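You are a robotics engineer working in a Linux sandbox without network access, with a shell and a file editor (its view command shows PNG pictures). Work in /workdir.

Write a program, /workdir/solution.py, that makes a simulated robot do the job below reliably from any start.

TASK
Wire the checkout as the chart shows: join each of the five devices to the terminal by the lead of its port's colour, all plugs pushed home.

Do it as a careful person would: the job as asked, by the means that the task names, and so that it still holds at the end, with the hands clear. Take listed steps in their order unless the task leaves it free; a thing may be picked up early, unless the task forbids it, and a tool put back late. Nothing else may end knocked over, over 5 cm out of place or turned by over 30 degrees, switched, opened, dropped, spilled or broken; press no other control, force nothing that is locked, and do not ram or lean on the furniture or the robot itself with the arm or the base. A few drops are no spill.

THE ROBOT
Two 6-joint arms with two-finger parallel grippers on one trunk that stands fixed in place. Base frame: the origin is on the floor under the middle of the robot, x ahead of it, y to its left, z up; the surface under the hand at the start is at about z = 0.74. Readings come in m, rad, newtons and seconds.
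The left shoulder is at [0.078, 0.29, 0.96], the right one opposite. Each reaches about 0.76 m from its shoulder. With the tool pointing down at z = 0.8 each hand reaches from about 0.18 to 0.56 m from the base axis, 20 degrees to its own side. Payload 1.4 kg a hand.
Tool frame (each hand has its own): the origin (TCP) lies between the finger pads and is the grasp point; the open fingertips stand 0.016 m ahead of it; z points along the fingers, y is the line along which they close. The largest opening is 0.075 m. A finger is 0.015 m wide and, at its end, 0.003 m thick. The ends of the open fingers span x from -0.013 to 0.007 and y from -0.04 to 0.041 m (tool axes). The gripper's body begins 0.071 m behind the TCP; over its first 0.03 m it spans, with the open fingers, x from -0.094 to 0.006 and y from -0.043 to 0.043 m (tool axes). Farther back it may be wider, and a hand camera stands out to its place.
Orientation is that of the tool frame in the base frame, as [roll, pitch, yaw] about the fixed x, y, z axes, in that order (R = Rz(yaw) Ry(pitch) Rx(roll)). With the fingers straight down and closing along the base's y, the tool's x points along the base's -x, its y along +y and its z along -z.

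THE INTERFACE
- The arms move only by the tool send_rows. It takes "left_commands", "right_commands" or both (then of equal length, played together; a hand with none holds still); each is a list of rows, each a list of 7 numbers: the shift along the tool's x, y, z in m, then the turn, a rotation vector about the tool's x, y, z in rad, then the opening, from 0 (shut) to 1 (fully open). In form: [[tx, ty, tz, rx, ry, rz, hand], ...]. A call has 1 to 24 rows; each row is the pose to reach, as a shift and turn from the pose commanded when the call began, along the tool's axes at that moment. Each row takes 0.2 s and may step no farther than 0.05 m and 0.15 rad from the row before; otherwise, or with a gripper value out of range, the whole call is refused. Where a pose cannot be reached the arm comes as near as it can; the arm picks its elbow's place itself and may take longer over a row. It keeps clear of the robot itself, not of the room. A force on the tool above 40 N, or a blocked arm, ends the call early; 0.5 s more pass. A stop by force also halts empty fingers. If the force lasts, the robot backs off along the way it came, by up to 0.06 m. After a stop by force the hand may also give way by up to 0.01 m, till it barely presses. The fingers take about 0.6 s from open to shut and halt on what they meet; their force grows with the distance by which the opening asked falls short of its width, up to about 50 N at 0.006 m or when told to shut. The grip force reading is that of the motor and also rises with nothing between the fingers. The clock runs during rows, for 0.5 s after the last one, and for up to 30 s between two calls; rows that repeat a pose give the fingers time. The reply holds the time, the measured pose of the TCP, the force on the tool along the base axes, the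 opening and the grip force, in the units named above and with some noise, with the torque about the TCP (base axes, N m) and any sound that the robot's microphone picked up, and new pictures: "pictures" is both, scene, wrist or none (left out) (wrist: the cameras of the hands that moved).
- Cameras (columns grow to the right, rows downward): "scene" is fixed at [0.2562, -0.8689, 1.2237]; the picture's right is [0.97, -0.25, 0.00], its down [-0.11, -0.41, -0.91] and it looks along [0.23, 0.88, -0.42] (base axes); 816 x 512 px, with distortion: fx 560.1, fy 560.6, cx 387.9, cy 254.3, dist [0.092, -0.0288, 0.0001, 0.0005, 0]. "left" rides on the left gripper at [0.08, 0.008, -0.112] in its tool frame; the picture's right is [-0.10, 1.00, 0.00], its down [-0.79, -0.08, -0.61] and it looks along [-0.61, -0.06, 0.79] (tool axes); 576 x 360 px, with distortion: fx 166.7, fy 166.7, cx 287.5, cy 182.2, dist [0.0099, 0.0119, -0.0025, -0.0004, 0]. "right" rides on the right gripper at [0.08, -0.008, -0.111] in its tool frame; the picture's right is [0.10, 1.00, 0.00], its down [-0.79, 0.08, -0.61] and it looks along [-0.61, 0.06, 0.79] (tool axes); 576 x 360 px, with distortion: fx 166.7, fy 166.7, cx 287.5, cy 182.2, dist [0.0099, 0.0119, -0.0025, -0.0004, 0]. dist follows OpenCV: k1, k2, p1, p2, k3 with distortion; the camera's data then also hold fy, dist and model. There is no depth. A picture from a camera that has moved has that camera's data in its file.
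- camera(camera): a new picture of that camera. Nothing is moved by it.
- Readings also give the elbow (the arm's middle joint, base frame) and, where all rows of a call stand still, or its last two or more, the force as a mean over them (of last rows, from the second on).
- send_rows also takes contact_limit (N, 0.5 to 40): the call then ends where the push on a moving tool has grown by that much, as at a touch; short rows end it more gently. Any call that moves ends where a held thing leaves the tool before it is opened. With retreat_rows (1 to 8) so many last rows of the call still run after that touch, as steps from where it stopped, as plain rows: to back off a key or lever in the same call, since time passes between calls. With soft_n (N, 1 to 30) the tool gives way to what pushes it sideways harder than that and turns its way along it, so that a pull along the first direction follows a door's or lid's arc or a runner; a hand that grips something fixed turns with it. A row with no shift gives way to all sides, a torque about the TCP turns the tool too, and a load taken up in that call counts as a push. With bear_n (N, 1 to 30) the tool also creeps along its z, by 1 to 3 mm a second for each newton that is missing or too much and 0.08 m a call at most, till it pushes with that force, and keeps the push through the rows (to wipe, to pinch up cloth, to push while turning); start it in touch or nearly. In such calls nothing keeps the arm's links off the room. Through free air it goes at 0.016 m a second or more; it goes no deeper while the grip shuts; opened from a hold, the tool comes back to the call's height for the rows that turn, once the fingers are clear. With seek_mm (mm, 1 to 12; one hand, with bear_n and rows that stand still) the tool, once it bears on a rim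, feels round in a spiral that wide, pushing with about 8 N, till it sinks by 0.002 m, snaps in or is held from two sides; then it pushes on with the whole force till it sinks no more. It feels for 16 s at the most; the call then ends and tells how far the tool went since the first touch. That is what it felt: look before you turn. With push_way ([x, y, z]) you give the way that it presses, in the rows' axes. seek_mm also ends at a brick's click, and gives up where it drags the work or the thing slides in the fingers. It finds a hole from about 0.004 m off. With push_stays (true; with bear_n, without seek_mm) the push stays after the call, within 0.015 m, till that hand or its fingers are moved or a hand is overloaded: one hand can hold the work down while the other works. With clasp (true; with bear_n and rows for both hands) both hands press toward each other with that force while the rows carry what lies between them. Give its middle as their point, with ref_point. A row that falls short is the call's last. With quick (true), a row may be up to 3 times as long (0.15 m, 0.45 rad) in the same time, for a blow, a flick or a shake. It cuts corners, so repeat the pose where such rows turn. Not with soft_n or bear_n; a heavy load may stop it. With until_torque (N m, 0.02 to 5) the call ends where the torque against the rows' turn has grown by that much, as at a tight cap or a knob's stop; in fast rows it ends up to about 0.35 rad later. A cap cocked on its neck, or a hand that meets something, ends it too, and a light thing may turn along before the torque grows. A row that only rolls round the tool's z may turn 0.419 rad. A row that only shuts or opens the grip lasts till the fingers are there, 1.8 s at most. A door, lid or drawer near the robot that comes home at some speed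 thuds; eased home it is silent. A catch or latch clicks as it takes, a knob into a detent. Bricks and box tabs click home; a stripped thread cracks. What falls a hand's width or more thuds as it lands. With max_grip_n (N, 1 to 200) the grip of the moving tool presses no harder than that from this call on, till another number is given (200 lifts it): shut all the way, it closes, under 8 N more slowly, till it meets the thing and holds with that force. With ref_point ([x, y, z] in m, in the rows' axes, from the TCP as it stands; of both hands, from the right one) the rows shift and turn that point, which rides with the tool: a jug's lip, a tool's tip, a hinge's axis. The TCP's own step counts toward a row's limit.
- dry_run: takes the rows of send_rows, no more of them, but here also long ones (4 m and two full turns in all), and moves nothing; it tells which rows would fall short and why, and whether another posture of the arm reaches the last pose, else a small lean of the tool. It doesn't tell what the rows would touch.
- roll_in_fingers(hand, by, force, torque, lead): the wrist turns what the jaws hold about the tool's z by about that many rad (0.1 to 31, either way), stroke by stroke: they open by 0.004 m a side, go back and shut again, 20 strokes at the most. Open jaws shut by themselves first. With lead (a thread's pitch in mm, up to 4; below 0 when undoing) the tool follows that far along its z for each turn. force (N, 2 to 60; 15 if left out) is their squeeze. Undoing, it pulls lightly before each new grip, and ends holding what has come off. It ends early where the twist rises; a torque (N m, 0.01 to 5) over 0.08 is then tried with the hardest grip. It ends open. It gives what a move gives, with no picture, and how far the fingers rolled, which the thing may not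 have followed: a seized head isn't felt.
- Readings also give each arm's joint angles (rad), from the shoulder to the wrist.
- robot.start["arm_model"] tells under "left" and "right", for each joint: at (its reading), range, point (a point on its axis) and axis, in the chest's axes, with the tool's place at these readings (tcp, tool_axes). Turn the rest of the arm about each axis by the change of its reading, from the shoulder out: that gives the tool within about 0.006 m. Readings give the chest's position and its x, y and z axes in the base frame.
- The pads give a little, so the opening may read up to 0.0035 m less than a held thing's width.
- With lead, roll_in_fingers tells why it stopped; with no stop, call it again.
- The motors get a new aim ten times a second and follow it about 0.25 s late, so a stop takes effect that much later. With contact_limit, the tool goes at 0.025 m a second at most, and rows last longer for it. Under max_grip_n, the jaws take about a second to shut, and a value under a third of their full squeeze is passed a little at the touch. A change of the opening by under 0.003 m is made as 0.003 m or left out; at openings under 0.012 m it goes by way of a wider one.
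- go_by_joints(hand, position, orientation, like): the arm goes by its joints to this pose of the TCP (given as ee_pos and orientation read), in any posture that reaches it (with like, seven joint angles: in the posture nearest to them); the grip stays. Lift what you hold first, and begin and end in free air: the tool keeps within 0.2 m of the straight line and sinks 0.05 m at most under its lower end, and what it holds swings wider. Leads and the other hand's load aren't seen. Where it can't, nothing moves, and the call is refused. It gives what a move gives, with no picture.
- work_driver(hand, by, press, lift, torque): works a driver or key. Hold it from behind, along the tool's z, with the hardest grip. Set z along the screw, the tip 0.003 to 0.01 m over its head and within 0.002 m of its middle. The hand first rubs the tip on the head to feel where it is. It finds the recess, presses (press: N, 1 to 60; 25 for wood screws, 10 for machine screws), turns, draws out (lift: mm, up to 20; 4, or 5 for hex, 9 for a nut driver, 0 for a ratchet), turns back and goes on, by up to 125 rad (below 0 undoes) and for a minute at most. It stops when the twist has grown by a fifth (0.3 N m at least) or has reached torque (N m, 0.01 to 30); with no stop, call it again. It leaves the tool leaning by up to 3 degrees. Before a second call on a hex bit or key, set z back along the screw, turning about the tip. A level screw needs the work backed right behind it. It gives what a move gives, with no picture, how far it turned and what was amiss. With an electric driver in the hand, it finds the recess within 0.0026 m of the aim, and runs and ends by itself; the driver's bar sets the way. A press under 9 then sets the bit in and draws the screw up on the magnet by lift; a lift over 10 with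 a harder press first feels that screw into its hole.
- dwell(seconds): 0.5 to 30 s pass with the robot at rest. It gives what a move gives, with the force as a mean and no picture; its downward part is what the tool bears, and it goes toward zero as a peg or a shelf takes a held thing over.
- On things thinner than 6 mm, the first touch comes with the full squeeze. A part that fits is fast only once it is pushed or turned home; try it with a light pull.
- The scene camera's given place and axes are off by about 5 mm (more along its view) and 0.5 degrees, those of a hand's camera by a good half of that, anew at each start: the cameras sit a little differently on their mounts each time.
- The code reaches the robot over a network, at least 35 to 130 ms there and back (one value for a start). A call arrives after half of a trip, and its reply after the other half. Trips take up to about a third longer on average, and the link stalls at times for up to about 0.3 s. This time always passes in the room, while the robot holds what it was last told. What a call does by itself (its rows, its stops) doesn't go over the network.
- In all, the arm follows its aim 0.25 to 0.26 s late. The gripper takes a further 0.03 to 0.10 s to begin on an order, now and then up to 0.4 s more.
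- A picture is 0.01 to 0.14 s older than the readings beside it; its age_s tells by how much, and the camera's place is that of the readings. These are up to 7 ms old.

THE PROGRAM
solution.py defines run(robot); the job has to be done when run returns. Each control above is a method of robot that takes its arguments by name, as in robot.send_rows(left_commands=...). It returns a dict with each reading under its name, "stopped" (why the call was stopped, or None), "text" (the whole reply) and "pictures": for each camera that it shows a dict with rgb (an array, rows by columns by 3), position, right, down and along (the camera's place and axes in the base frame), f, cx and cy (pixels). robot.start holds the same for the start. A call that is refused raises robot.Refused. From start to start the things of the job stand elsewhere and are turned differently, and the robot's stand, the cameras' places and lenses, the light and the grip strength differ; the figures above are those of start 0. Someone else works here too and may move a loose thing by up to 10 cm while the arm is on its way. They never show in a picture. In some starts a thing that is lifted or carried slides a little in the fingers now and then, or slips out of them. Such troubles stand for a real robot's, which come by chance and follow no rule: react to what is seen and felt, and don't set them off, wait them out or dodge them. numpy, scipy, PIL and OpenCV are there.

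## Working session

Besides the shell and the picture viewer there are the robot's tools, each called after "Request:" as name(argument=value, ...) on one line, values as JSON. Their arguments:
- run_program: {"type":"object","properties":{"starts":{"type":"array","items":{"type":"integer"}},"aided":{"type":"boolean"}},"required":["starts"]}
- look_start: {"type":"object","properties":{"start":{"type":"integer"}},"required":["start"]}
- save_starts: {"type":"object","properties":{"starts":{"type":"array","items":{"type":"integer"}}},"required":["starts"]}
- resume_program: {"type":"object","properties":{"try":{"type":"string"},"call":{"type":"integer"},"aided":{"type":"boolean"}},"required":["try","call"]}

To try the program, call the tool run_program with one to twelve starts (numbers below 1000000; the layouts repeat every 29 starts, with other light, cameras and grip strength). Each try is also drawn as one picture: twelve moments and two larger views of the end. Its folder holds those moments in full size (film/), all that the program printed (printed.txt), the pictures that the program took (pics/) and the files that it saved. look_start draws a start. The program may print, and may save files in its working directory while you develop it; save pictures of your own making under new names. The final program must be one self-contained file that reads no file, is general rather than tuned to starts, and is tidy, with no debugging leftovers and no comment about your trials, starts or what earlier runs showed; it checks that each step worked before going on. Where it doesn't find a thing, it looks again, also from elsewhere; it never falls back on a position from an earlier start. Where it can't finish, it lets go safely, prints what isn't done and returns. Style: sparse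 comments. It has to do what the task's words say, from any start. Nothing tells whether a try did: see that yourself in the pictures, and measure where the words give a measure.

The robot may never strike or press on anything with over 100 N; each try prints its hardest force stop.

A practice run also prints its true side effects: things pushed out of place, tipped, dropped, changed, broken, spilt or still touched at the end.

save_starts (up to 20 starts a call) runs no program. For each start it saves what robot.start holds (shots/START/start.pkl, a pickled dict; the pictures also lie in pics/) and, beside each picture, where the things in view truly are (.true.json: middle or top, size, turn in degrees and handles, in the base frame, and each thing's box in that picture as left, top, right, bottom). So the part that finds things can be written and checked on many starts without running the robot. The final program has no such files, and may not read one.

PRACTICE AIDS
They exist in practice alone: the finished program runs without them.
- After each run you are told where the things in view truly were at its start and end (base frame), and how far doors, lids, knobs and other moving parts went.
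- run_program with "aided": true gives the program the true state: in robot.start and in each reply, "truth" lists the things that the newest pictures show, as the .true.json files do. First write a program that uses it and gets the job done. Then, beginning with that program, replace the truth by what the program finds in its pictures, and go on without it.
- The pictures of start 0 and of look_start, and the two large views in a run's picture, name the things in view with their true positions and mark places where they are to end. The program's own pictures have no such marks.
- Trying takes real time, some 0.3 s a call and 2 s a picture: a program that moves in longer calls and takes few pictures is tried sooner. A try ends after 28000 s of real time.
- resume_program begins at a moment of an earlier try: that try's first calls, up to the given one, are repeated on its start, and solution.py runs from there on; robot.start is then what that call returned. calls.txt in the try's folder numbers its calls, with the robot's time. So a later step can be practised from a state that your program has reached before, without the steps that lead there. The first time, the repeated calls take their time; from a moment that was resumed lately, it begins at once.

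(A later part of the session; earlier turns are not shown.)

```bash
cd /workdir; cat src/b_view.py
```

```text
def tint(rgb, colour):
    """How strongly white-balanced pixels show a colour; about 0 on the table and on dark things."""
    r, g, b = rgb[..., 0], rgb[..., 1], rgb[..., 2]
    if colour == "red":
        return np.minimum(r - 1.1 * g, r - 2.4 * g + 1.3 * b)
    if colour == "green":
        return g - 1.12 * np.maximum(1.1 * r, b)
    if colour == "blue":
        return b - 1.1 * np.maximum(r, g)
    if colour == "yellow":
        return np.minimum(np.minimum(r, g) - 1.3 * b, 4 * (g - 0.63 * r))
    return np.minimum(3 * (r - 0.83 * g), 3 * np.minimum(g, b) - 2 * r)


def colour_of(patch):
    rgb = patch.mean((0, 1))
    strength = [tint(rgb, colour) / (rgb.max() + 10) for colour in COLOURS[:4]]
    return COLOURS[int(np.argmax(strength))] if max(strength) > 0.12 else "white"


def peak(score):
    """Row, column and value of a map's inner maximum, to a fraction of a cell."""
    i, j = np.unravel_index(score.argmax(), score.shape)
    if not (0 < i < score.shape[0] - 1 and 0 < j < score.shape[1] - 1):
        return 0, 0, 0
    di, dj = (0.5 * (a - c) / (a - 2 * b + c - 1e-12) for a, b, c in (score[i - 1:i + 2, j], score[i, j - 1:j + 2]))
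    return i + di, j + dj, score[i, j]


class View:
    """A wrist picture, with the arm's state at that time and the landmarks measured in it."""

    def __init__(self, arm, picture):
        self.arm, self.q, self.terms, self.opening = arm, arm.q, arm.terms, arm.opening
        self.focal = np.array([picture["f"], picture.get("fy", picture["f"])])
        self.centre = np.array([picture["cx"], picture["cy"]])
        self.dist = np.array(picture.get("dist", np.zeros(5)), float)
        self.rgb = np.asarray(picture["rgb"], np.float32)
        self.slack = np.zeros(6)
        self.marks = []
        self.place()

    def place(self):
        angles = self.q + self.terms @ self.arm.errors[:18] + self.slack
        self.tcp, self.tool, self.axes, self.pivots = self.arm.chain(angles)
        self.eye, self.R = self.arm.camera(angles)

    def project(self, points):
        x = (points - self.eye) @ self.R
        a, b = (np.clip(x[..., i] / np.maximum(x[..., 2], 1e-3), -4, 4) for i in (0, 1))
        k1, k2, p1, p2, k3 = self.dist
        r2 = a * a + b * b
        near = np.minimum(r2, 4.5)
        gain = 1 + near * (k1 + near * (k2 + near * k3))
        return self.centre + self.focal * np.stack([a * gain + 2 * p1 * a * b + p2 * (r2 + 2 * a * a),
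                                                    b * gain + p1 * (r2 + 2 * b * b) + 2 * p2 * a * b], -1)

    def rays(self, pixels):
        flat = ((np.reshape(pixels, (-1, 1, 2)) - self.centre) / self.focal).astype(float)
        flat = cv2.undistortPoints(flat, np.eye(3), self.dist)[:, 0]
        return np.c_[flat, np.ones(len(flat))] @ self.R.T

    def on_level(self, pixels, z):
        rays = self.rays(pixels)
        return self.eye + rays * ((z - self.eye[2]) / np.minimum(rays[:, 2:], -1e-3))

    def sees(self, points):
        """Whether points are in the picture and clear of the gripper and the trunk."""
        pixels = self.project(points)
        inside = np.all((pixels > 2) & (pixels < np.array(self.rgb.shape[1::-1]) - 3), -1)
        across, below = np.moveaxis(pixels - self.project(self.tcp + 0.016 * self.tool[:, 2]), -1, 0)
        across = across + 0.1 * self.arm.side * below
        hidden = (below > -8) & (np.abs(across) < 8 + 600 * self.opening + np.minimum(0.75 * below, 75))
        share = np.clip((TRUNK[2] - points[..., 2:]) / np.maximum(self.eye[2] - points[..., 2:], 1e-3), 0, 1)
        behind = np.all(np.abs(points + share * (self.eye - points))[..., :2] < TRUNK[:2], -1)
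        return inside & ~hidden & ~behind

    def sample(self, points, image=None):
        pixels = self.project(points).astype(np.float32)
        return cv2.remap(self.rgb if image is None else image, pixels[..., 0], pixels[..., 1],
                         cv2.INTER_LINEAR, borderMode=cv2.BORDER_REPLICATE)

    def balance(self, counter):
        """Give the counter, seen at these points, its usual colour, also where it is burnt out."""
        colours = self.sample(counter)[self.sees(counter)]
        colours = colours[colours.max(1) < 248]
        if len(colours) > 60:
            hues = colours / (colours.sum(1, keepdims=True) + 1)
            likeness = (np.abs(hues[:, None] - hues[::5]).max(2) < 0.012) & (hues[::5, 1] > hues[::5, 0])
            colours = colours[likeness[:, likeness.sum(0).argmax()]]
        if len(colours) > 60:
            self.arm.cast = np.median(colours, 0)
        self.rgb[ndimage.grey_opening(self.rgb[..., 1], 41) > 248] = self.arm.cast
        self.rgb *= (COUNTER_RGB / self.arm.cast).astype(np.float32)

    def upright(self, middle, along, width, height, cell=0.0005):
        """Points of an upright patch, given its half sizes."""
        y, z = (np.arange(-round(half / cell), round(half / cell) + 1) * cell for half in (width, height))
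        return middle + y[None, :, None] * along + z[:, None, None] * UP

    def grain(self, point, along):
        """The size of a pixel on an upright face at a point, sideways and upward."""
        here, *others = self.project(point + 0.001 * np.array([0 * UP, along, UP]))
        return 0.001 * np.linalg.norm(np.linalg.pinv((others - here).T), axis=1)

    def patches(self):
        """Coloured patches of a plate's size with a dull middle, as (colour, pixel, point at the ports' height)."""
        found = []
        for colour in COLOURS[:4]:
            strength = tint(self.rgb, colour)
            mask = ndimage.gaussian_filter(strength / (self.rgb.max(2) + 15), 0.7) > 0.11
            for outline in cv2.findContours(mask.astype(np.uint8), cv2.RETR_EXTERNAL, cv2.CHAIN_APPROX_NONE)[0]:
                m = cv2.moments(outline)
                if m["m00"] < 20 or m["m00"] < 0.82 * cv2.contourArea(cv2.convexHull(outline)):
                    continue
                pixel = np.array([m["m10"], m["m01"]]) / m["m00"]
                point = self.on_level(pixel, PORT_Z)[0]
                area = 4 * np.prod(PLATE / self.grain(point, self.tool[:, 1]))
                x, y, w, h = cv2.boundingRect(outline)
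                middle = cv2.getRectSubPix(strength, (1, 1), tuple(pixel))[0, 0]
                dull = middle < 0.8 * np.percentile(strength[y:y + h, x:x + w], 90)
                if dull and 0.25 < m["m00"] / area < 1.8 and np.linalg.norm(point - self.eye) < 0.7:
                    found.append((colour, pixel, point))
        return found

    def plate(self, middle, along, colour, reach):
        """Fit a blurred plate with its hole near a point. Gives its middle and the share of the patch explained."""
        points = self.upright(middle, along, 0.017 + reach, 0.014 + reach)
        patch = self.sample(points)
        if colour != "white":
            patch = patch - 0.8 * patch.mean(2, keepdims=True)
        y, z = np.meshgrid(np.arange(-34, 35) * 0.0005, np.arange(-28, 29) * 0.0005)
        blur = 1.27 * self.grain(middle, along)

        def box(half):
            return np.prod([special.erf((x + h) / s) - special.erf((x - h) / s)
                            for x, h, s in zip((y, z), half, blur)], 0) / 4

        basis, mix = np.linalg.qr(np.stack([np.ones_like(y), box(PLATE), box(HOLE[colour])], -1).reshape(-1, 3))
        basis = basis.T.reshape(3, *y.shape).astype(np.float32)
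        parts = np.array([[cv2.matchTemplate(channel, shape, cv2.TM_CCORR) for channel in cv2.split(patch)]
                          for shape in basis])
        total = cv2.matchTemplate((patch ** 2).sum(2), np.ones(y.shape, np.float32), cv2.TM_CCORR)
        i, j, score = peak((parts[1:] ** 2).sum((0, 1)) / (total - (parts[0] ** 2).sum(0) + 1e4))
        _, plate, hole = np.linalg.solve(mix, parts[:, :, int(i + 0.5), int(j + 0.5)])
        if plate @ hole > 0 or colour == "white" and plate.sum() < 0:
            score = 0
        return middle + (j * 0.0005 - reach) * along + (i * 0.0005 - reach) * UP, score

    def label(self, middle, along, reach=0.0):
        return self.sample(self.upright(middle, along, 0.016 + reach, 0.008 + reach)).mean(2)


class Port:
    def __init__(self, colour):
        self.colour = colour
        self.label, self.label_grain = None, np.inf
        self.seen, self.pushes, self.filled = 0, 0, False


class Row:
    """The ports. Their line and places are fitted together with the errors of both arms."""

    def __init__(self, arms):
        self.arms, self.ports, self.views = arms, [], []
        self.yaw, self.distance, self.places = 0.0, 0.5, np.zeros(0)
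        self.complete = False

    @property
    def inward(self):
        return heading(self.yaw)

    @property
    def along(self):
        return heading(self.yaw + np.pi / 2)

    def point(self, place, depth, z):
        return place * self.along + (self.distance - depth) * self.inward + z * UP

    def spot(self, point):
        """A point's place along the row and its depth in front of the ports."""
        return np.stack([point @ self.along, self.distance - point @ self.inward], -1)

    def covers(self, points):
        """Whether points lie behind the line of the ports, where the devices stand."""
        place, depth = np.moveaxis(self.spot(points), -1, 0)
        return (depth < 0.001) & (place > self.places.min() - 0.07) & (place < self.places.max() + 0.08)

    def cornered(self, place):
        """Whether a place lies where the trunk comes close to the row, or beyond."""
        corner, gap = self.spot(TRUNK)
        return (gap < 0.22) & (place > corner - 0.15)

    def place(self, port):
        return self.places[self.ports.index(port)]

    def middle(self, port):
        return self.point(self.place(port), 0, PORT_Z)

    def of_colour(self, colour):
        return sorted((port for port in self.ports if port.colour == colour), key=self.place)

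    def free(self, colour):
        return [port for port in self.of_colour(colour) if not port.filled]

    def seat(self, port):
        """The plug as it sits in a port when it is home."""
        return Plug(port.colour, self.middle(port) - BODY[0] * self.inward, turn(self.yaw * UP))

    def on_plate(self, view, pixels, colour):
        """Whether pixels look at a plate of that colour, or nearly."""
        rays = view.rays(pixels)
        hits = view.eye + rays * self.spot(view.eye)[1] / np.maximum(rays @ self.inward, 1e-3)[:, None]
        aside = np.min([np.abs(hits @ self.along - self.place(port)) for port in self.of_colour(colour)], 0)
        return (aside < PLATE[0] + 0.002) & (np.abs(hits[:, 2] - PORT_Z) < PLATE[1] + 0.003)

    def begin(self, view):
        """Start the row from the longest line of coloured patches in a view."""
        patches = view.patches()
        points = np.array([patch[2] for patch in patches])
        lines = [np.abs((points - a) @ np.cross(b - a, UP)) < 0.005 * np.linalg.norm(b - a)
                 for a in points for b in points if np.linalg.norm(b - a) > 0.06]
        best = np.flatnonzero(max(lines, key=np.sum, default=[]))
        if len(best) < 4:
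            return False
        normal = np.linalg.svd(points[best, :2] - points[best, :2].mean(0))[2][1]
        self.yaw = np.arctan2(*(normal * np.sign(normal @ (points[best[0]] - view.eye)[:2]))[::-1])
        self.distance = np.mean(points[best] @ self.inward)
        self.ports, self.places = [Port(patches[i][0]) for i in best], points[best] @ self.along
        self.views, view.marks = [view], [(port, 0.0, patches[i][1], 1.0) for port, i in zip(self.ports, best)]
        return True

    def discover(self, view):
        """Add the plates on the row's line that are not known yet."""
        for place in view.eye @ self.along + np.arange(-0.3, 0.3, 0.01):
            point = self.point(place, 0, PORT_Z)
            patch = view.upright(0 * UP, self.along, 0.008, 0.008, 0.004)
            if (np.any(np.abs(self.places - place) < 0.026) or not view.sees(point + 1.8 * patch).all()
                    or view.grain(point, self.along).max() > 0.0028):
                continue
            colour = colour_of(view.sample(point + patch))
            middle, score = view.plate(point, self.along, colour, 0.007)
            if (score > GOOD_PLATE[colour == "white"] and abs(middle[2] - PORT_Z) < 0.004
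                    and colour == colour_of(view.sample(middle + patch))):
                self.ports.append(Port(colour))
                self.places = np.r_[self.places, middle @ self.along]
                view.marks.append((self.ports[-1], 0.0, view.project(middle), 0.5))

    def prune(self):
        """Keep the two best attested ports of each colour."""
        keep = [port for colour in COLOURS for port in sorted(self.of_colour(colour), key=lambda p: -p.seen)[:2]
                if port.seen > 1]
        self.places, self.ports = np.array([self.place(port) for port in keep]), keep
        for view in self.views:
            view.marks = [mark for mark in view.marks if mark[0] in keep and mark[3] < 1]
        self.complete = len(keep) == 2 * len(COLOURS)

    def match_roughly(self, view):
        """Pair patches with ports by the shift in the picture on which most of them agree."""
        pairs = [(port, pixel, pixel - view.project(self.middle(port)))
                 for colour, pixel, _ in view.patches() for port in self.of_colour(colour)]
        pairs = [pair for pair in pairs if np.linalg.norm(pair[2]) < 50]
        groups = [[other for other in pairs if np.linalg.norm(other[2] - pair[2])
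                   < 3 + 0.2 * np.linalg.norm(other[1] - pair[1])] for pair in pairs]
        best = max(groups, key=lambda g: len({p[0] for p in g}) - 0.02 * np.linalg.norm(g[0][2]), default=[])
        view.marks = [(port, 0.0, pixel, 1.0) for port, pixel, _ in best] if len(best) >= 3 else []

    def measure(self, view, reach):
        """Measure the free plates and the labels above all plates."""
        marks = []
        corners = np.array([y * self.along + z * UP for y in (-0.016, 0.016) for z in (-0.009, 0.009)])
        for port in self.ports:
            middle = self.middle(port)
            grain = view.grain(middle, self.along).max()
            if grain > 0.0036:
                continue
            above, clear = middle + LABEL * UP, view.sees(middle + LABEL * UP + corners).all()
            if port.label is not None and clear and grain < 0.0028:
                z, y, score = peak(cv2.matchTemplate(view.label(above, self.along, reach), port.label,
                                                     cv2.TM_CCOEFF_NORMED))
                if score > 0.72:
                    found = above + (y * 0.0005 - reach) * self.along + (z * 0.0005 - reach) * UP
                    marks.append((port, LABEL, view.project(found), 0.3))
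            if not port.filled and view.sees(middle + corners).all():
                found, score = view.plate(middle, self.along, port.colour, reach)
                if score > GOOD_PLATE[port.colour == "white"]:
                    port.seen += 1
                    marks.append((port, 0.0, view.project(found), 0.25 if score > 0.9 else 0.4))
                    if clear and grain < 0.9 * port.label_grain and np.linalg.norm(found - middle) < 0.001:
                        port.label, port.label_grain = view.label(found + LABEL * UP, self.along), grain
        view.marks = marks + [old for old in view.marks if old[3] >= 1 and all(old[0] is not new[0] for new in marks)]

    def register(self, view, rough=False):
        """Take a view into the fit. Tells whether it showed enough landmarks."""
        for old in self.views if self.complete else ():
            old.rgb = None
        self.views.append(view)
        if rough:
            self.match_roughly(view)
            self.adjust(8)
        for reach in (0.007, 0.003):
            self.measure(view, reach)
            if len(view.marks) < 3 and reach > 0.005:
                self.measure(view, 2 * reach)
            self.adjust(3 if rough else 1)
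        view.arm.slack = view.slack
        view.balance(self.point(view.eye @ self.along + np.linspace(-0.25, 0.25, 40)[:, None, None],
                                np.linspace(0.01, 0.2, 20)[:, None], TABLE))
        return len({mark[0] for mark in view.marks}) >= 3

    def adjust(self, rounds=2):
        """Robust Gauss-Newton steps; each view has some slack of its own in the joints."""
        for _ in range(rounds):
            values = np.r_[self.arms[0].errors, self.arms[1].errors, self.yaw, self.distance, self.places]
            prior = np.r_[ARM_SPREAD, ARM_SPREAD, np.ones(len(values) - 48)] ** -2
            H = np.diag(prior)
            g = prior * np.r_[np.tile(ARM_MEAN, 2) - values[:48], np.zeros(len(values) - 48)]
            slacks = []
            for view in self.views:
                if not view.marks:
                    continue
                J, S, miss = self.linearise(view, len(values))
                own = SLACK ** -2
                inverse = np.linalg.inv(S.T @ S + np.diag(own))
                free, coupled = inverse @ (S.T @ miss - own * view.slack), inverse @ S.T @ J
                H += J.T @ (J - S @ coupled)
                g += J.T @ (miss - S @ free)
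                slacks.append((view, free, coupled))
            step = np.linalg.solve(H, g)
            values += step
            self.arms[0].errors, self.arms[1].errors = values[:24], values[24:48]
            self.yaw, self.distance, self.places = values[48], values[49], values[50:]
            for view, free, coupled in slacks:
                view.slack = view.slack + free - coupled @ step
            for view in self.views:
                view.place()

    def linearise(self, view, size):
        """A view's weighted misses and their slopes by the shared values and by its slack."""
        ports, height, pixels, spread = map(np.array, zip(*view.marks))
        index = np.array([self.ports.index(port) for port in ports])
        points = self.point(self.places[index, None], 0, PORT_Z + height[:, None])
        at = view.project(points)
        slope = (view.project(points[:, None] + 1e-5 * np.eye(3)) - at[:, None]).transpose(0, 2, 1) / 1e-5
        weight = 1 / np.hypot(spread, 0.4 * np.linalg.norm(pixels - at, axis=1))
        moves = np.zeros((len(index), size, 3))
        joints = -np.cross(view.axes, points[:, None] - view.pivots)
        first = 24 * self.arms.index(view.arm)
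        moves[:, first:first + 18] = view.terms.T @ joints
        moves[:, first + 18:first + 21] = -np.cross(view.R.T, (points - view.eye)[:, None])
        moves[:, first + 21:first + 24] = -view.R.T
        moves[:, 48], moves[:, 49] = np.cross(UP, points), self.inward
        moves[np.arange(len(index)), 50 + index] = self.along
        slope = slope * weight[:, None, None]
        return ((slope @ moves.transpose(0, 2, 1)).reshape(-1, size),
                (slope @ joints.transpose(0, 2, 1)).reshape(-1, 6), ((pixels - at) * weight[:, None]).ravel())
```

```bash
cd /workdir; cat src/a_arm.py
```

```text
"""Wire the checkout: plug each lead into the two ports of its colour.

The port plates serve as landmarks. Every wrist picture refines the place of the
row of ports and the errors of the arms, so that plug and port are measured in one frame.
"""
import re

import cv2
import numpy as np
from scipy import ndimage, special
from scipy.spatial.transform import Rotation

UP = np.array([0.0, 0.0, 1.0])
TABLE = 0.74
PORT_Z = TABLE + 0.034
COLOURS = ("red", "blue", "green", "yellow", "white")
PLATE = (0.014, 0.012)
HOLE = {"red": (0.003, 0.003), "blue": (0.0062, 0.0046), "green": (0.0065, 0.0027),
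        "yellow": (0.0065, 0.0027), "white": (0.0021, 0.0021)}
LABEL = 0.018
# The room between the last port on the left and the wall.
WALL = 0.198
COUNTER_RGB = np.array([107.0, 130.0, 120.0])
GOOD_PLATE = (0.84, 0.68)

ROUND_PINS = ("red", "white")
# Half sizes of a plug's body, and the length of the metal in front of it.
BODY = np.array([0.0148, 0.0088, 0.0078])
ROUNDING = 0.002
# The height at which a lying plug's middle shows; its shaded underside does not.
LEVEL = TABLE + BODY[2] + 0.0013
PIN = {"red": 0.010, "blue": 0.014, "green": 0.010, "yellow": 0.010, "white": 0.015}
FULL_TINT = {"red": 0.5, "blue": 0.25, "green": 0.16, "yellow": 0.35, "white": 0.2}
# How far a plug may differ from where it is expected: shifts and turns in its own axes.
LYING = np.array([0.01, 0.01, 1e-5, 1e-3, 1e-3, 0.2])
GRIPPED = np.array([0.002, 0.004, 1e-5, 1e-3, 1e-3, 0.01])
CARRIED = np.array([0.0003, 0.0003, 0.0003, 1e-3, 1e-3, 1e-3])
SLID = np.array([0.003, 0.002, 0.002, 1e-3, 1e-3, 1e-3])
ASKEW = np.array([0.004, 0.003, 0.003, 0.02, 0.2, 0.02])
SEATED = np.array([0.004, 0.001, 0.0005, 0.01, 0.01, 0.02])
SLIDES = [(x, 0, z) for x in (-0.005, 0, 0.005) for z in (-0.003, 0, 0.003)]
CELL = 0.004

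# The fingers' tilt, and how far behind a plug's middle they hold it to keep clear of the device.
PLUGGING = (((0.6, 0.0), (0.72, 0.0)), ((0.45, 0.006),), ((0.23, 0.018),))
LEANING = ((0.6, 0.0), (0.3, 0.0), (0.1, 0.008), (0.0, 0.0))
TAKING = ((0.6, 0.0), (0.72, 0.0), (0.3, 0.0), (0.22, 0.012), (0.1, 0.008), (0.0, 0.0))
SKEWS = (0.5, -0.5, 0.6, -0.6)
OPEN = 0.032
HAND = np.array([(x, y * side, z) for side in (-1, 1) for x, y, z in (
    (-0.011, 0.019, 0.016), (0.005, 0.019, 0.016), (-0.027, 0.022, -0.01), (-0.047, 0.025, -0.032),
    (-0.094, 0.043, -0.06))])
# The balls (middle, radius) with which the robot keeps a hand clear of its trunk.
BALLS = np.array([(0.088, 0.0, -0.119, 0.032)] + [(x, y * side, z, radius) for side in (-1, 1) for x, y, z, radius in (
    (0.004, 0.041, 0.02, 0.018), (-0.099, 0.06, -0.045, 0.013), (-0.014, 0.026, -0.028, 0.05))])
DEVICE_TOP = TABLE + 0.085
CARRY_Z = PORT_Z + 0.026
# Ways for a carried plug to get round the trunk, nearer to the row or higher, the slightest first.
DODGES = sorted(((0.02 * i, 0.025 * j) for i in range(9) for j in range(4)), key=lambda way: way[0] + 3.1 * way[1])

JOINTS = [0, 1, 3, 4, 5, 6]
TRUNK = np.array([0.161, 0.433, 0.86])
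TRUNK_CORE = TRUNK - [0.01, 0.011, 0.02]
ARM_FOOT = np.array([0.06, 0.36, 0.85])
STIFFNESS = np.array([80.0, 80.0, 80.0, 10.0, 10.0, 10.0])
DRAG = np.array([0.004, 0.013, 0.009, 0.008, 0.005, 0.005])
# Expected errors of an arm: joint offsets, sag, play, and the camera's turn and shift on its mount.
ARM_MEAN = np.r_[np.zeros(7), 0.001, np.zeros(16)]
ARM_SPREAD = np.r_[[0.02] * 3, [0.05] * 3, 1e-4, 0.0005, 0.0005, 0.004, 0.01, 0.01,
                   [0.003] * 6, [0.004] * 3, [0.003] * 3]
SLACK = np.array([0.001, 0.001, 0.0015, 0.002, 0.003, 0.003])
OUT_OF_REACH = "a pose was out of reach"


class Trouble(Exception):
    """A step did not work."""


class Unreachable(Trouble):
    """An arm cannot take a pose."""


class Missed(Trouble):
    """A plug was not got hold of."""


class Stuck(Missed):
    """A plug cannot be got at where it lies."""


FAULTS = (Trouble, ValueError, IndexError, cv2.error)


def turn(vector):
    return cv2.Rodrigues(np.asarray(vector, float))[0]


def turn_between(start, end):
    return Rotation.from_matrix(end @ start.T).as_rotvec()


def heading(yaw):
    return np.array([np.cos(yaw), np.sin(yaw), 0.0])


def wrap(angle):
    return (angle + np.pi) % (2 * np.pi) - np.pi


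def hand_axes(yaw, tilt):
    """Fingers down, leaning forward by tilt, with the camera behind them."""
    return turn(yaw * UP) @ turn([0, -tilt, 0]) @ np.diag([-1.0, 1.0, -1.0])


class Arm:
    def __init__(self, robot, name):
        self.robot, self.name = robot, name
        start = robot.start
        model = start["arm_model"][name]
        self.side = 1 if name == "left" else -1
        self.chest = np.array(start["chest position"])
        self.rest, self.limits, self.axes, self.pivots = (
            np.array(model[key], float)[JOINTS] for key in ("at", "range", "axis", "point"))
        self.axes /= np.linalg.norm(self.axes, axis=1, keepdims=True)
        self.tcp = np.array(model["tcp"])
        self.tool = Rotation.from_matrix(np.array(model["tool_axes"]).T).as_matrix()
        self.shoulder = self.chest + self.pivots[0]
        self.errors = ARM_MEAN.copy()
        self.slack, self.heard, self.cast = np.zeros(6), set(), COUNTER_RGB
        self.wall, self.stop, self.adrift, self.astray = None, None, 0, np.zeros(3)
        self.q, self.play = self.rest.copy(), np.zeros(6)
        self.read(start)
        self.command = self.q.copy()
        self.grip = min(1.0, self.opening / 0.075)
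        p, R = self.chain(self.q)[:2]
        picture = start["pictures"][name]
        axes = np.array([picture[key] for key in ("right", "down", "along")]).T
        self.mount = R.T @ (picture["position"] - p), Rotation.from_matrix(R.T @ axes).as_matrix()

    def chain(self, q):
        """The tool's place and axes, and the joints' axes and pivots."""
        R, t = np.eye(3), self.chest
        axes, pivots = np.empty((6, 3)), np.empty((6, 3))
        for j in range(6):
            axes[j], pivots[j] = R @ self.axes[j], R @ self.pivots[j] + t
            R = R @ turn(self.axes[j] * (q[j] - self.rest[j]))
            t = pivots[j] - R @ self.pivots[j]
        return R @ self.tcp + t, R @ self.tool, axes, pivots

    def jacobian(self, q, point):
        axes, pivots = self.chain(q)[2:]
        return np.vstack([np.cross(axes, point - pivots).T, axes.T])

    def solve(self, p, R, seed=None):
        """Joint angles for a pose, and by how much they miss it."""
        if seed is None:
            swing = -np.arctan2(*(p - 0.2 * R[:, 2] - self.shoulder)[1::-1])
            seed = [swing, 0.6, 1.8, 0.2, 1.57, wrap(swing + np.arctan2(-R[0, 1], R[1, 1]))]
        q = np.array(seed, float)
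        for _ in range(40):
            at, now, axes, pivots = self.chain(q)
            miss = np.r_[p - at, turn_between(now, R)]
            if np.abs(miss).max() < 1e-6:
                break
            J = np.vstack([np.cross(axes, at - pivots).T, axes.T])
            step = np.linalg.solve(J.T @ J + 1e-5 * np.eye(6), J.T @ miss)
            q = np.clip(q + step / max(1.0, np.abs(step).max() / 0.3), *self.limits.T)
        return q, np.linalg.norm(miss)

    def nearby(self, p, R, seed):
        """Joint angles for a pose, close to the given ones."""
        q, miss = self.solve(p, R, seed)
        if miss > 0.01 or q[2] < min(0.4, seed[2]) or np.abs(q - seed).max() > 0.9:
            raise Unreachable(f"the {self.name} arm cannot reach that far")
        return q

    def clearance(self, p, R):
        """How far the hand is from the trunk, the shoulder and the arm's foot."""
        balls = p + (BALLS[:, :3] + [0, self.mount[0][1], 0] * (BALLS[:, 1:2] == 0)) @ R.T
        trunk = np.linalg.norm(np.maximum(np.abs(balls) - TRUNK_CORE, 0), axis=1)
        shoulder = np.linalg.norm((balls - self.shoulder)[:, :2], axis=1) - 0.042
        foot = np.linalg.norm(np.abs(balls) - ARM_FOOT, axis=1) - 0.027
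        return (np.min([trunk, shoulder, foot], 0) - BALLS[:, 3]).min()

    def ease(self, p, R):
        """How far a pose is from the joints' limits, full stretch, the trunk and the wall; below 0 if out of reach."""
        if np.linalg.norm(p - 0.2 * R[:, 2] - self.shoulder) > 0.6:
            return -1.0
        q, miss = self.solve(p, R)
        reading = q - self.errors[:6]
        gaps = [self.clearance(p, R) - 0.003, self.clearance(*self.chain(reading)[:2]) - 0.002]
        if self.wall is not None:
            normal, place = self.wall
            hand = p + np.vstack([HAND, self.mount[0]]) @ R.T
            gaps += [place - (self.chain(q)[3][2:] @ normal).max() - 0.055, place - (hand @ normal).max() - 0.015]
        return min((reading - self.limits[:, 0]).min() - 0.06, (self.limits[:, 1] - reading).min() - 0.06,
                   (reading[2] - 0.6) / 2, 20 * min(gaps)) - 10 * miss

    def read(self, reply):
        name = self.name
        R = Rotation.from_euler("xyz", reply[name + "_orientation"]).as_matrix()
        q = self.solve(np.array(reply[name + "_ee_pos"]), R, np.array(reply[name + "_joint angles"])[JOINTS])[0]
        self.play = np.clip(self.play - (q - self.q) / 0.003, -1, 1)
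        self.q = q
        self.opening = reply[name + "_opening"]
        self.force = np.array(reply[name + "_force"])
        p, R, axes, pivots = self.chain(q)
        links = [(pivots[1] + pivots[2]) / 2, (pivots[2] + pivots[3]) / 2, pivots[4], p - 0.11 * R[:, 2]]
        weight = sum(np.sum(np.cross(centre - pivots, -load * UP) * axes, 1) * (np.arange(6) <= last)
                     for centre, load, last in zip(links, (14, 10, 8, 9), (1, 2, 3, 5)))
        self.terms = np.hstack([np.eye(6), np.diag(weight), np.diag(self.play)])

    def angles(self):
        return self.q + self.terms @ self.errors[:18] + self.slack

    def pose(self):
        return self.chain(self.angles())[:2]

    def camera(self, angles):
        p, R = self.chain(angles)[:2]
        axes = R @ self.mount[1] @ turn(self.errors[18:21])
        return p + R @ self.mount[0] + axes @ self.errors[21:], axes

    def send(self, commands, **options):
        """Play joint commands as rows."""
        p, R = self.chain(self.command)[:2]
        rows = []
        for q in commands:
            to, axes = self.chain(q)[:2]
            rows.append([float(x) for x in (*R.T @ (to - p), *R.T @ turn_between(R, axes), self.grip)])
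        try:
            reply = self.robot.send_rows(**{self.name + "_commands": rows}, **options)
        except self.robot.Refused as refusal:
            raise Trouble(f"a move was refused: {refusal}")
        self.read(reply)
        short = re.search(r"row (\d+): .*short by ([\d.]+) m", reply["text"])
        self.stop = reply["stopped"] or short and OUT_OF_REACH
        if reply["stopped"]:
            self.command, self.adrift = self.q.copy(), 2
        elif short:
            before, asked = [self.command, *commands][int(short[1]) - 1:][:2]
            step = np.linalg.norm(self.chain(asked)[0] - self.chain(before)[0])
            self.command, self.adrift = asked + (before - asked) * min(1.0, float(short[2]) / (step + 1e-6)), 2
        else:
            self.command = np.array(commands[-1])
        self.heard |= {sound for sound in ("snap", "pop") if sound in reply["text"].partition("heard")[2]}
        return reply

    def move(self, p, R, step=0.035, by=()):
        """Go along straight lines to a pose, by way of others."""
        q = self.angles()
        lag = np.clip(self.command - self.q, -0.03, 0.03) + self.q - q
        poses, commands = [self.pose(), *by, (p, R)], []
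        for (start, axes), (end, turned) in zip(poses, poses[1:]):
            swing = turn_between(axes, turned)
            count = int(max(np.linalg.norm(end - start) / step, np.linalg.norm(swing) / (3 * step))) + 1
            for share in np.arange(1, count + 1) / count:
                q = self.nearby(start + share * (end - start), turn(share * swing) @ axes, q)
                commands.append(q + lag)
        self.play_out(commands)
        # After a stop the commanded pose is known only roughly.
        if self.adrift and len(commands) > 1 and np.linalg.norm(self.pose()[0] - p) < 0.012:
            self.command, self.adrift = self.ahead(), self.adrift - 1

    def rise(self, height, step=0.035, aside=0.0):
        """Lift the hand, nearer to the shoulder if the arm would come to full stretch."""
        p, R = self.pose()
        for share in np.arange(0, 0.15, 0.01):
            to = np.r_[(p + aside + share * (self.shoulder - p))[:2], height]
            q, miss = self.solve(to, R, self.angles())
            if q[2] > min(0.6, self.q[2]) and miss < 0.001:
                break
        try:
            self.move(to, R, step)
        except Trouble:
            if self.stop != OUT_OF_REACH:
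                raise
            # The trunk is in the way: sidestep first.
            p = self.pose()[0]
            away = max((0.025 * heading(yaw) for yaw in np.arange(0, 2 * np.pi, 0.4)),
                       key=lambda way: self.clearance(p + way, R))
            self.move(to + away, R, step, [(p + away, R)])

    def glide(self, p, R):
        """A move in free air: along a straight line that bends round the trunk, or else by the joints."""
        start, axes = self.pose()
        shares = np.linspace(0, 1, 2 + int(np.linalg.norm(p - start) / 0.034))[1:-1]
        way = [(start + share * (p - start), turn(share * turn_between(axes, R)) @ axes) for share in shares]
        try:
            self.move(p, R, by=[self.dodge(*pose) for pose in way] * any(self.clearance(*pose) < 0.022 for pose in way))
        except Unreachable:
            q, miss = self.solve(p, R)
            heights = [self.chain(between)[0][2] for between in np.linspace(self.angles(), q, 9)]
            if miss > 0.01 or min(heights) < min(heights[0], p[2]) - 0.015:
                raise
            self.play_out([q + self.q - self.angles()])
        self.astray += 0.3 * (self.chain(self.ahead())[0] - self.chain(self.command)[0] - self.astray)
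        if np.linalg.norm(self.astray) > 0.0065:
            self.adrift, self.astray = 2, np.zeros(3)

    def dodge(self, p, R):
        """The pose, shifted outward and up as far as is needed to pass the trunk."""
        away = heading(np.arctan2(*(p - self.shoulder)[1::-1])) + 0.6 * UP
        for distance in np.arange(0, 0.1, 0.005):
            if self.clearance(p + distance * away, R) > 0.022:
                break
        return p + distance * away, R

    def ahead(self):
        """Where the command must be if the arm is in free air: just ahead of it, by the joints' friction."""
        return self.q - self.play * DRAG

    def spaced(self, commands):
        """Commands with as many more between them as the rows' limits ask for."""
        rows, last = [], self.command
        for q in commands:
            (a, A), (b, B) = self.chain(last)[:2], self.chain(q)[:2]
            parts = 1 + int(max(np.linalg.norm(b - a) / 0.042, np.linalg.norm(turn_between(A, B)) / 0.125,
                                np.abs(q - last).max() / 0.25))
            rows += [last + (q - last) * (i + 1) / parts for i in range(parts)]
            last = q
        return rows

    def play_out(self, commands, **options):
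        rows = self.spaced(commands)
        for i in range(0, len(rows), 24):
            self.send(rows[i:i + 24], **options)
            if self.stop:
                raise Trouble(f"the {self.name} arm was stopped: {self.stop}")
        if not self.adrift and self.strain() > 0.035:
            self.relax()
            raise Trouble(f"the {self.name} arm fell short")

    def strain(self):
        return np.linalg.norm(self.chain(self.command)[0] - self.chain(self.q)[0])

    def relax(self):
        self.send(self.spaced([self.q])[:24])
        if self.strain() > 0.015:
            self.command, self.adrift = self.q.copy(), 2

    def shift(self, p, R, gain=0.85):
        """One small correction toward a pose."""
        q = self.angles()
        self.play_out([self.command + gain * (self.nearby(p, R, q) - q)])

    def lower(self, p, R):
        """Come down to a pose or to a touch from just above, in steps that correct the drift. Gives the miss."""
        limit = self.force[2] + 8
        for gap in (0.02, 0.013, 0.007, 0.003, 0, 0, 0, 0, 0):
            miss = self.pose()[0] - p
            if np.linalg.norm(miss) < 0.002 or self.force[2] > limit or self.strain() > 0.022 and not self.adrift:
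                break
            if miss[2] > gap or not gap:
                self.shift(p + gap * UP, R)
        return self.pose()[0] - p

    def pulse(self, point, force, travel=0.0):
        """Push at a point by the joints' springs. The force rises and falls again within one call."""
        lag = self.jacobian(self.angles(), point)[:3].T @ force / STIFFNESS
        low, high = (self.q + travel + share * lag for share in (2.5 / np.linalg.norm(force), 1))
        self.send(self.spaced([low, (low + high) / 2, high, high, high, (low + high) / 2, low])[:24])

    def set_grip(self, width, force=200):
        self.grip = width / 0.075
        self.play_out([self.q] * 3, max_grip_n=force)

    def picture(self):
        return View(self, self.send([self.command], pictures="wrist")["pictures"][self.name])
```

```bash
cd /workdir; cat dev/ev.sh dev/y4.py; ls runs | tail -5; python3 dev/y4.py 051 | cut -c1-200; ls runs/051* | head -20
```

```text
#!/bin/bash
# events of a run: ev.sh run [from] [to]
f=runs/$1/notes.txt; [ -f $f ] || f=runs/$1/printed.txt
grep -E "====|  end|TROUBLE|slid|pop|STOPPED" $f | grep -v "^ " | awk -v a=${2:-0} -v b=${3:-99999} '$1>=a && $1<=b' | sed -E 's/array//; s/stopped in row//; s/the commanded pos.*//; s/ t [0-9.]+$//; s/ +/ /g; s/([0-9]{2}|[[ (-][1-9])\.[0-9]?([] ,])/\1\2/g; s/\[ /[/g; s/==== //' | cut -c1-110
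# summary of runs: troubles, stops, seats
import glob,re,sys
for pat in sys.argv[1:]:
  for d in sorted(glob.glob('runs/'+pat+'*'),key=lambda d:int(d.split('start')[1])):
    L=open(d+'/notes.txt').read().split('\n'); s=int(d.split('start')[1])
    T=[re.sub(r' TROUBLE( the)?','',l)[:60] for l in L if ' TROUBLE' in l]
    n=lambda k:sum(k in l for l in L)
    outs=[float(re.findall(r'\[ *(-?[\d.]+)',l)[0]) for l in L if ' seat ' in l]
    print(d[5:],'L%d'%(s%29),'wire',n('==== wire'),'shift',n('==== shift'),'drag',n('==== drag'),'ends',n('  end'),'stops',n('STOPPED')-n('blocked'),'pop',n('pop'),'seat %.1f..%.1f'%(min(outs or [0]),max(outs or [0])),T[:8])
051_start546
051_start575
051_start604
051_start633
051_start662
051_start384 L7 wire 23 shift 19 drag 11 ends 13 stops 2 pop 6 seat -13.5..0.5 ['91 fingers did not get round the yellow plug', '112 yellow plug was gripped askew, or along with a cable', '604 red plu
051_start413 L7 wire 24 shift 21 drag 11 ends 19 stops 0 pop 3 seat -4.2..0.7 ['92 yellow plug was gripped askew, or along with a cable', '364 red plug is not where it was seen', '376 red plug cannot 
051_start442 L7 wire 13 shift 12 drag 0 ends 18 stops 1 pop 0 seat -4.9..0.5 ['565 green plug did not go in']
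051_start459 L24 wire 10 shift 6 drag 0 ends 10 stops 0 pop 0 seat -1.1..0.5 []
051_start471 L7 wire 11 shift 12 drag 0 ends 19 stops 0 pop 0 seat -0.9..0.6 ['337 fingers did not get round the red plug', '617 green plug did not go in']
051_start488 L24 wire 14 shift 6 drag 1 ends 12 stops 6 pop 0 seat -1.7..0.7 ['492 fingers did not get round the blue plug', '508 fingers did not get round the blue plug', '584 red plug is not where i
051_start517 L24 wire 12 shift 8 drag 0 ends 11 stops 1 pop 0 seat -1.5..0.8 ['319 green plug was gripped askew, or along with a cable', '430 green plug sits badly in the fingers']
051_start546 L24 wire 17 shift 65 drag 8 ends 14 stops 1 pop 2 seat -0.1..0.1 ['567 blue plug did not go in', '586 blue plug was gripped askew, or along with a cable', '593 blue plug is not where it w
051_start575 L24 wire 10 shift 6 drag 0 ends 10 stops 0 pop 0 seat -0.9..0.6 []
051_start604 L24 wire 16 shift 8 drag 1 ends 17 stops 0 pop 1 seat -3.2..0.7 ['388 green plug cannot be moved', '478 white plug is not where it was seen', '580 white plug did not go in', '730 blue plu
051_start633 L24 wire 11 shift 5 drag 0 ends 11 stops 0 pop 0 seat -2.6..0.6 []
051_start662 L24 wire 11 shift 6 drag 0 ends 15 stops 18 pop 0 seat -1.5..0.3 ['588 blue plug did not go in']
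runs/051_start384:
calls.txt
film
film.png
log.pkl
notes.txt
pics
printed.txt
solution.py

runs/051_start413:
calls.txt
film
film.png
log.pkl
notes.txt
pics
printed.txt
solution.py
```

```bash
cd /workdir; dev/ev.sh 051_start546 0 900 | head -90; cat dev/sh.py dev/zoom.py dev/off.py
```

```text
39 shift red [-126 87] 14 left 0.6 -> (([-98, 128 ]), 0)
66 wire white [-290 35] 16 left 0.6 r -> -361.5
100 end [14 0.9 0.6] [-10 -10 0.2] [613 111 774] -45 89
105 wire white [-219 63] 29 left 0.6 -> -128.6
120 slid true 0 moved [1 -0.2 -1] [-0. 0. 0.] tip [1 -0.2 -1] score 0.74 from tcp [12 -0.8 -11] pitch 0.0
120 slid true 0 moved [-4 -0. 1] [0. 4 -0.5] tip [-4 -0.2 -0.6] score 0.74 from tcp [7 -0.5 -8] pitch -4.3
139 end [15 -0.3 0.7] [-0.5 -0.2 0.3] [448 275 774] -44 90
142 shift red [-98 126] -1 left 0.6 -> (([-98, 160 ]), 0)
168 wire yellow [-322 133] -30 left 0.6 -> -57.2
205 end [10 -0. -0.5] [-0.4 0.1 0.3] [395 325 774] -45 90
210 wire yellow [-171 184] -63 left 0.6 -> -282.2
243 end [12 0.1 -0.5] [-0.2 -0.2 0.2] [554 165 774] -44 90
246 shift red [-98 159] -8 right 0.6 -> (([-370, 176 ]), -29)
275 shift blue [13 59] -3 left 0.6 -> (([-242, 176 ]), 0)
301 shift green [224 24 ] 8 left 0.6 s -> (([-82, 112 ]), 0)
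327 wire green [-83 115] 2 left 0.6 -> -203.8
362 end [9 0.4 0.5] [0.1 0.3 0. ] [498 222 774] -45 90
367 wire green [-67 107] 53 left 0.23 -> -94.9
391 slid true 0 moved [-1 -0.8 1] [-0. 0. 0.] tip [-1 -0.8 1] score 0.76 from tcp [20 -0.7 -12] pitch -0.4
391 slid true 0 moved [-1 -0.8 1] [-0.4 2 0.4] tip [-1 -0.6 0.7] score 0.76 from tcp [21 -0.7 -11] pitch -2.4
410 end [9 -0.6 1] [0.1 0. -0.6] [421 299 774] -43 89
413 shift blue [-108 209] 22 right 0.6 -> (([-114, 160 ]), 0)
440 wire blue [-116 163] -3 left 0.6 -> -23.4
473 end [14 0.7 -0.2] [-0.4 -0.1 0.2] [371 352 774] -45 90
478 wire blue [-211 159] -62 left 0.23 -> 185.6
498 slid true -6 moved [-4 -0.6 -4] [-0. -0. -0.] tip [-4 -0.7 -4] score 0.84 from tcp [20 -1 -16] pitch -0.8
498 slid true -6 moved [2 -0.6 -2] [-1 31 -0.9] tip [-2 -1 -17] score 0.93 from tcp [30 -0.4 1] pitch -30.7
498 taken slid
511 STOPPED 10 (left hand): the arm was blocked (hand on something 
512 end [9 -0.3 0.4] [-1 0.9 -0.2] [214 491 780] -45 83
524 STOPPED 10 (left hand): the arm was blocked (hand on something 
525 end [1 1.2 6] [-0.3 0.6 -0.3] [215 491 778] -45 83
541 STOPPED 10 (left hand): the arm was blocked (hand on something 
542 end [1 -0.4 -0.5] [-0.9 1 -0.4] [216 491 776] -45 85
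554 STOPPED short row 2 (row 2: the arm would meet the robot's body; short by 0.007 m and 0.035 rad)
555 end [3 0.7 -0.9] [-0.6 0.9 0.1] [217 492 776] -45 85
567 TROUBLE the blue plug did not go in
570 wire blue [-76 130] -12 left 0.23 -> 185.8
586 TROUBLE the blue plug was gripped askew, or along with a cable
588 wire blue [-86 119] -26 left 0.23 -> 185.7
591 wire blue [-83 116] -1 left 0.23 -> 185.7
593 TROUBLE the blue plug is not where it was seen
598 drag blue left 0.0 [-0.0739 0.1868] -0.36 [0.0686 0.0412]
614 shift blue [-77 203 ] -83 left 0.22 -> (([-50, 128 ]), 0)
629 TROUBLE the blue plug stood on its side
632 shift blue [-77 200] -81 left 0.22 -> (([-82, 160 ]), 0)
647 TROUBLE the blue plug stood on its side
652 drag blue left 0.0 [-0.0486 0.1996] -0.55 [0. 0.058]
668 wire blue [-69 241] -114 left 0.23 -> 185.4
683 TROUBLE the blue plug stood on its side
683 wire red [-138 168] 22 left 0.6 -> 12.3
717 end [13 -1 -1 ] [0.1 0. 1] [345 375 774] -44 89
722 wire red [-89 150] -68 left 0.23 -> 83.2
748 slid true 0 moved [-1 -0.4 1] [-0. 0. -0.] tip [-1 -0.4 1] score 0.73 from tcp [20 -1 -12] pitch -0.0
748 slid true 0 moved [2 -0.6 -2] [0.6 -4 -0.4] tip [2 -0.8 -0.2] score 0.74 from tcp [23 -1 -19 ] pitch 4.8
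766 end [10 0.4 2] [0.3 -0.3 0.7] [294 426 775] -46 87
771 wire blue [-23 14] 0 left 0.6 -> -23.9
783 ['heard: pop']
803 wire blue [-34 176] 21 left 0.6 -> -24.1
836 end [14 -0.5 -0.1] [0.3 -0.4 1 ] [371 351 774] -44 90
853 TROUBLE no blue plug was found
870 drag blue left 0.0 [-0.0296 0.2228] 3.84 [0.071 -0.05 ]
897 TROUBLE no blue plug was found
# show views by call: sh.py run calls...
exec(open('dev/off.py').read())
row=load('runs/'+sys.argv[1]); ims=[]
for c in map(int,sys.argv[2:]):
    c=min(row.by,key=lambda k:abs(k-c)); v=row.by[c]; im=np.clip(v.rgb[...,::-1]*1.1,0,255).astype(np.uint8).copy()
    cv2.putText(im,str(c),(5,15),0,0.5,(0,255,255)); ims.append(im)
if len(ims)%2: ims.append(ims[0]*0)
cv2.imwrite('tmp/a.png',np.vstack([np.hstack(ims[i:i+2]) for i in range(0,len(ims),2)]))
# zoomed views round the fingers: zoom.py run calls...
exec(open('dev/off.py').read())
row=load('runs/'+sys.argv[1]); ims=[]
for c in map(int,sys.argv[2:]):
    c=min(row.by,key=lambda k:abs(k-c)); v=row.by[c]; im=np.clip(v.rgb[...,::-1]*1.2,0,255).astype(np.uint8)[90:230,188:388]
    im=cv2.resize(im,None,fx=3,fy=3,interpolation=cv2.INTER_CUBIC); cv2.putText(im,str(c),(5,15),0,0.5,(0,255,255)); ims.append(im)
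if len(ims)%2: ims.append(ims[0]*0)
cv2.imwrite('tmp/a.png',np.vstack([np.hstack(ims[i:i+2]) for i in range(0,len(ims),2)]))
import sys,pickle,time,glob
for f in ('a_arm','b_view','c_plug','d_job','e_plan'): exec(open(f'src/{f}.py').read())
np.set_printoptions(precision=4,suppress=True,linewidth=170)
class Rb:
    def __init__(s,st): s.start=st
def resid(row):
    o={0.0:[],LABEL:[]}
    for v in row.views:
        for i,h,px,sp in v.marks: o[h].append(px-v.project(row.middle(i)+h*UP))
    return {k:(len(x),np.median(np.abs(x),0)*1.48,np.std(x,0)) for k,x in o.items() if x}
def replay(d):
    L=pickle.load(open(d+'/log.pkl','rb')); rb=Rb(L[0])
    A=[Arm(rb,'left'),Arm(rb,'right')]; row=Row(A); n={'left':0,'right':0}
    for r in L[2:]:
        for a in A: a.read(r)
        for a in A:
            if a.name in r.get('pictures',{}):
                v=View(a,r['pictures'][a.name]); v.reply=r
                if not row.ports: row.begin(v); continue
                n[a.name]+=1
                if row.register(v,n[a.name]<5) and n[a.name]<12: row.discover(v)
    print(row.prune(),resid(row)); row.adjust(); row.truth=L[0].get('truth')
    return row

def load(d):
    D=pickle.load(open(d+'/log.pkl','rb')); rb=Rb(D['log'][0]); A=[Arm(rb,'left'),Arm(rb,'right')]
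    for a,x in zip(A,D['arms']): a.__dict__.update(x)
    row=Row(A); row.yaw,row.distance,row.places=D['row']
    for x in D['ports']: p=Port(''); p.__dict__.update(x); row.ports.append(p)
    for x in D['views']:
        v=View.__new__(View); v.__dict__.update(x); v.arm=A[x['side']=='right']; v.rgb=v.rgb.astype(np.float32)/(0.7 if v.rgb.dtype==np.uint8 else 1); v.marks=[(row.ports[m[0]],*m[1:]) for m in x['marks']]; row.views.append(v)
    row.complete=True; row.log=D['log']; row.by={getattr(v,'call',0):v for v in row.views}
    return row
def top(v,row,s0=-0.5,s1=0.45,d1=0.33,z=TABLE+0.008,cell=0.001):
    s,d=np.meshgrid(np.arange(s1,s0,-cell),np.arange(-0.04,d1,cell))
    P=row.point(s[...,None],d[...,None],z); im=v.sample(P)*np.where(v.sees(P),1,0.4)[...,None]
    return np.clip(im[...,::-1]*1.2,0,255).astype(np.uint8).copy(), (lambda p:(int((s1-row.spot(p)[0])/cell),int((row.spot(p)[1]+0.04)/cell)))

def rebalance(v,row):
    v.balance(row.point(v.eye @ row.along + np.linspace(-0.25, 0.25, 40)[:, None, None], np.linspace(0.01, 0.2, 20)[:, None], TABLE))

def note(*a): pass
def jobof(d):
    row=load('runs/'+d); job=Job.__new__(Job); Job.__init__(job,Rb(row.log[0])); job.arms,job.row=row.arms,row; job.active=row.arms[0]
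    for p in row.ports: p.filled=False
    job.counter=Counter(row); return job,row
def gs(g): return '%s%.2f/%d%s%s'%(g.arm.name[0],g.tilt,g.back*1000,'f'*bool(g.flip),' r%.2f'%g.roll if g.roll else '')
```

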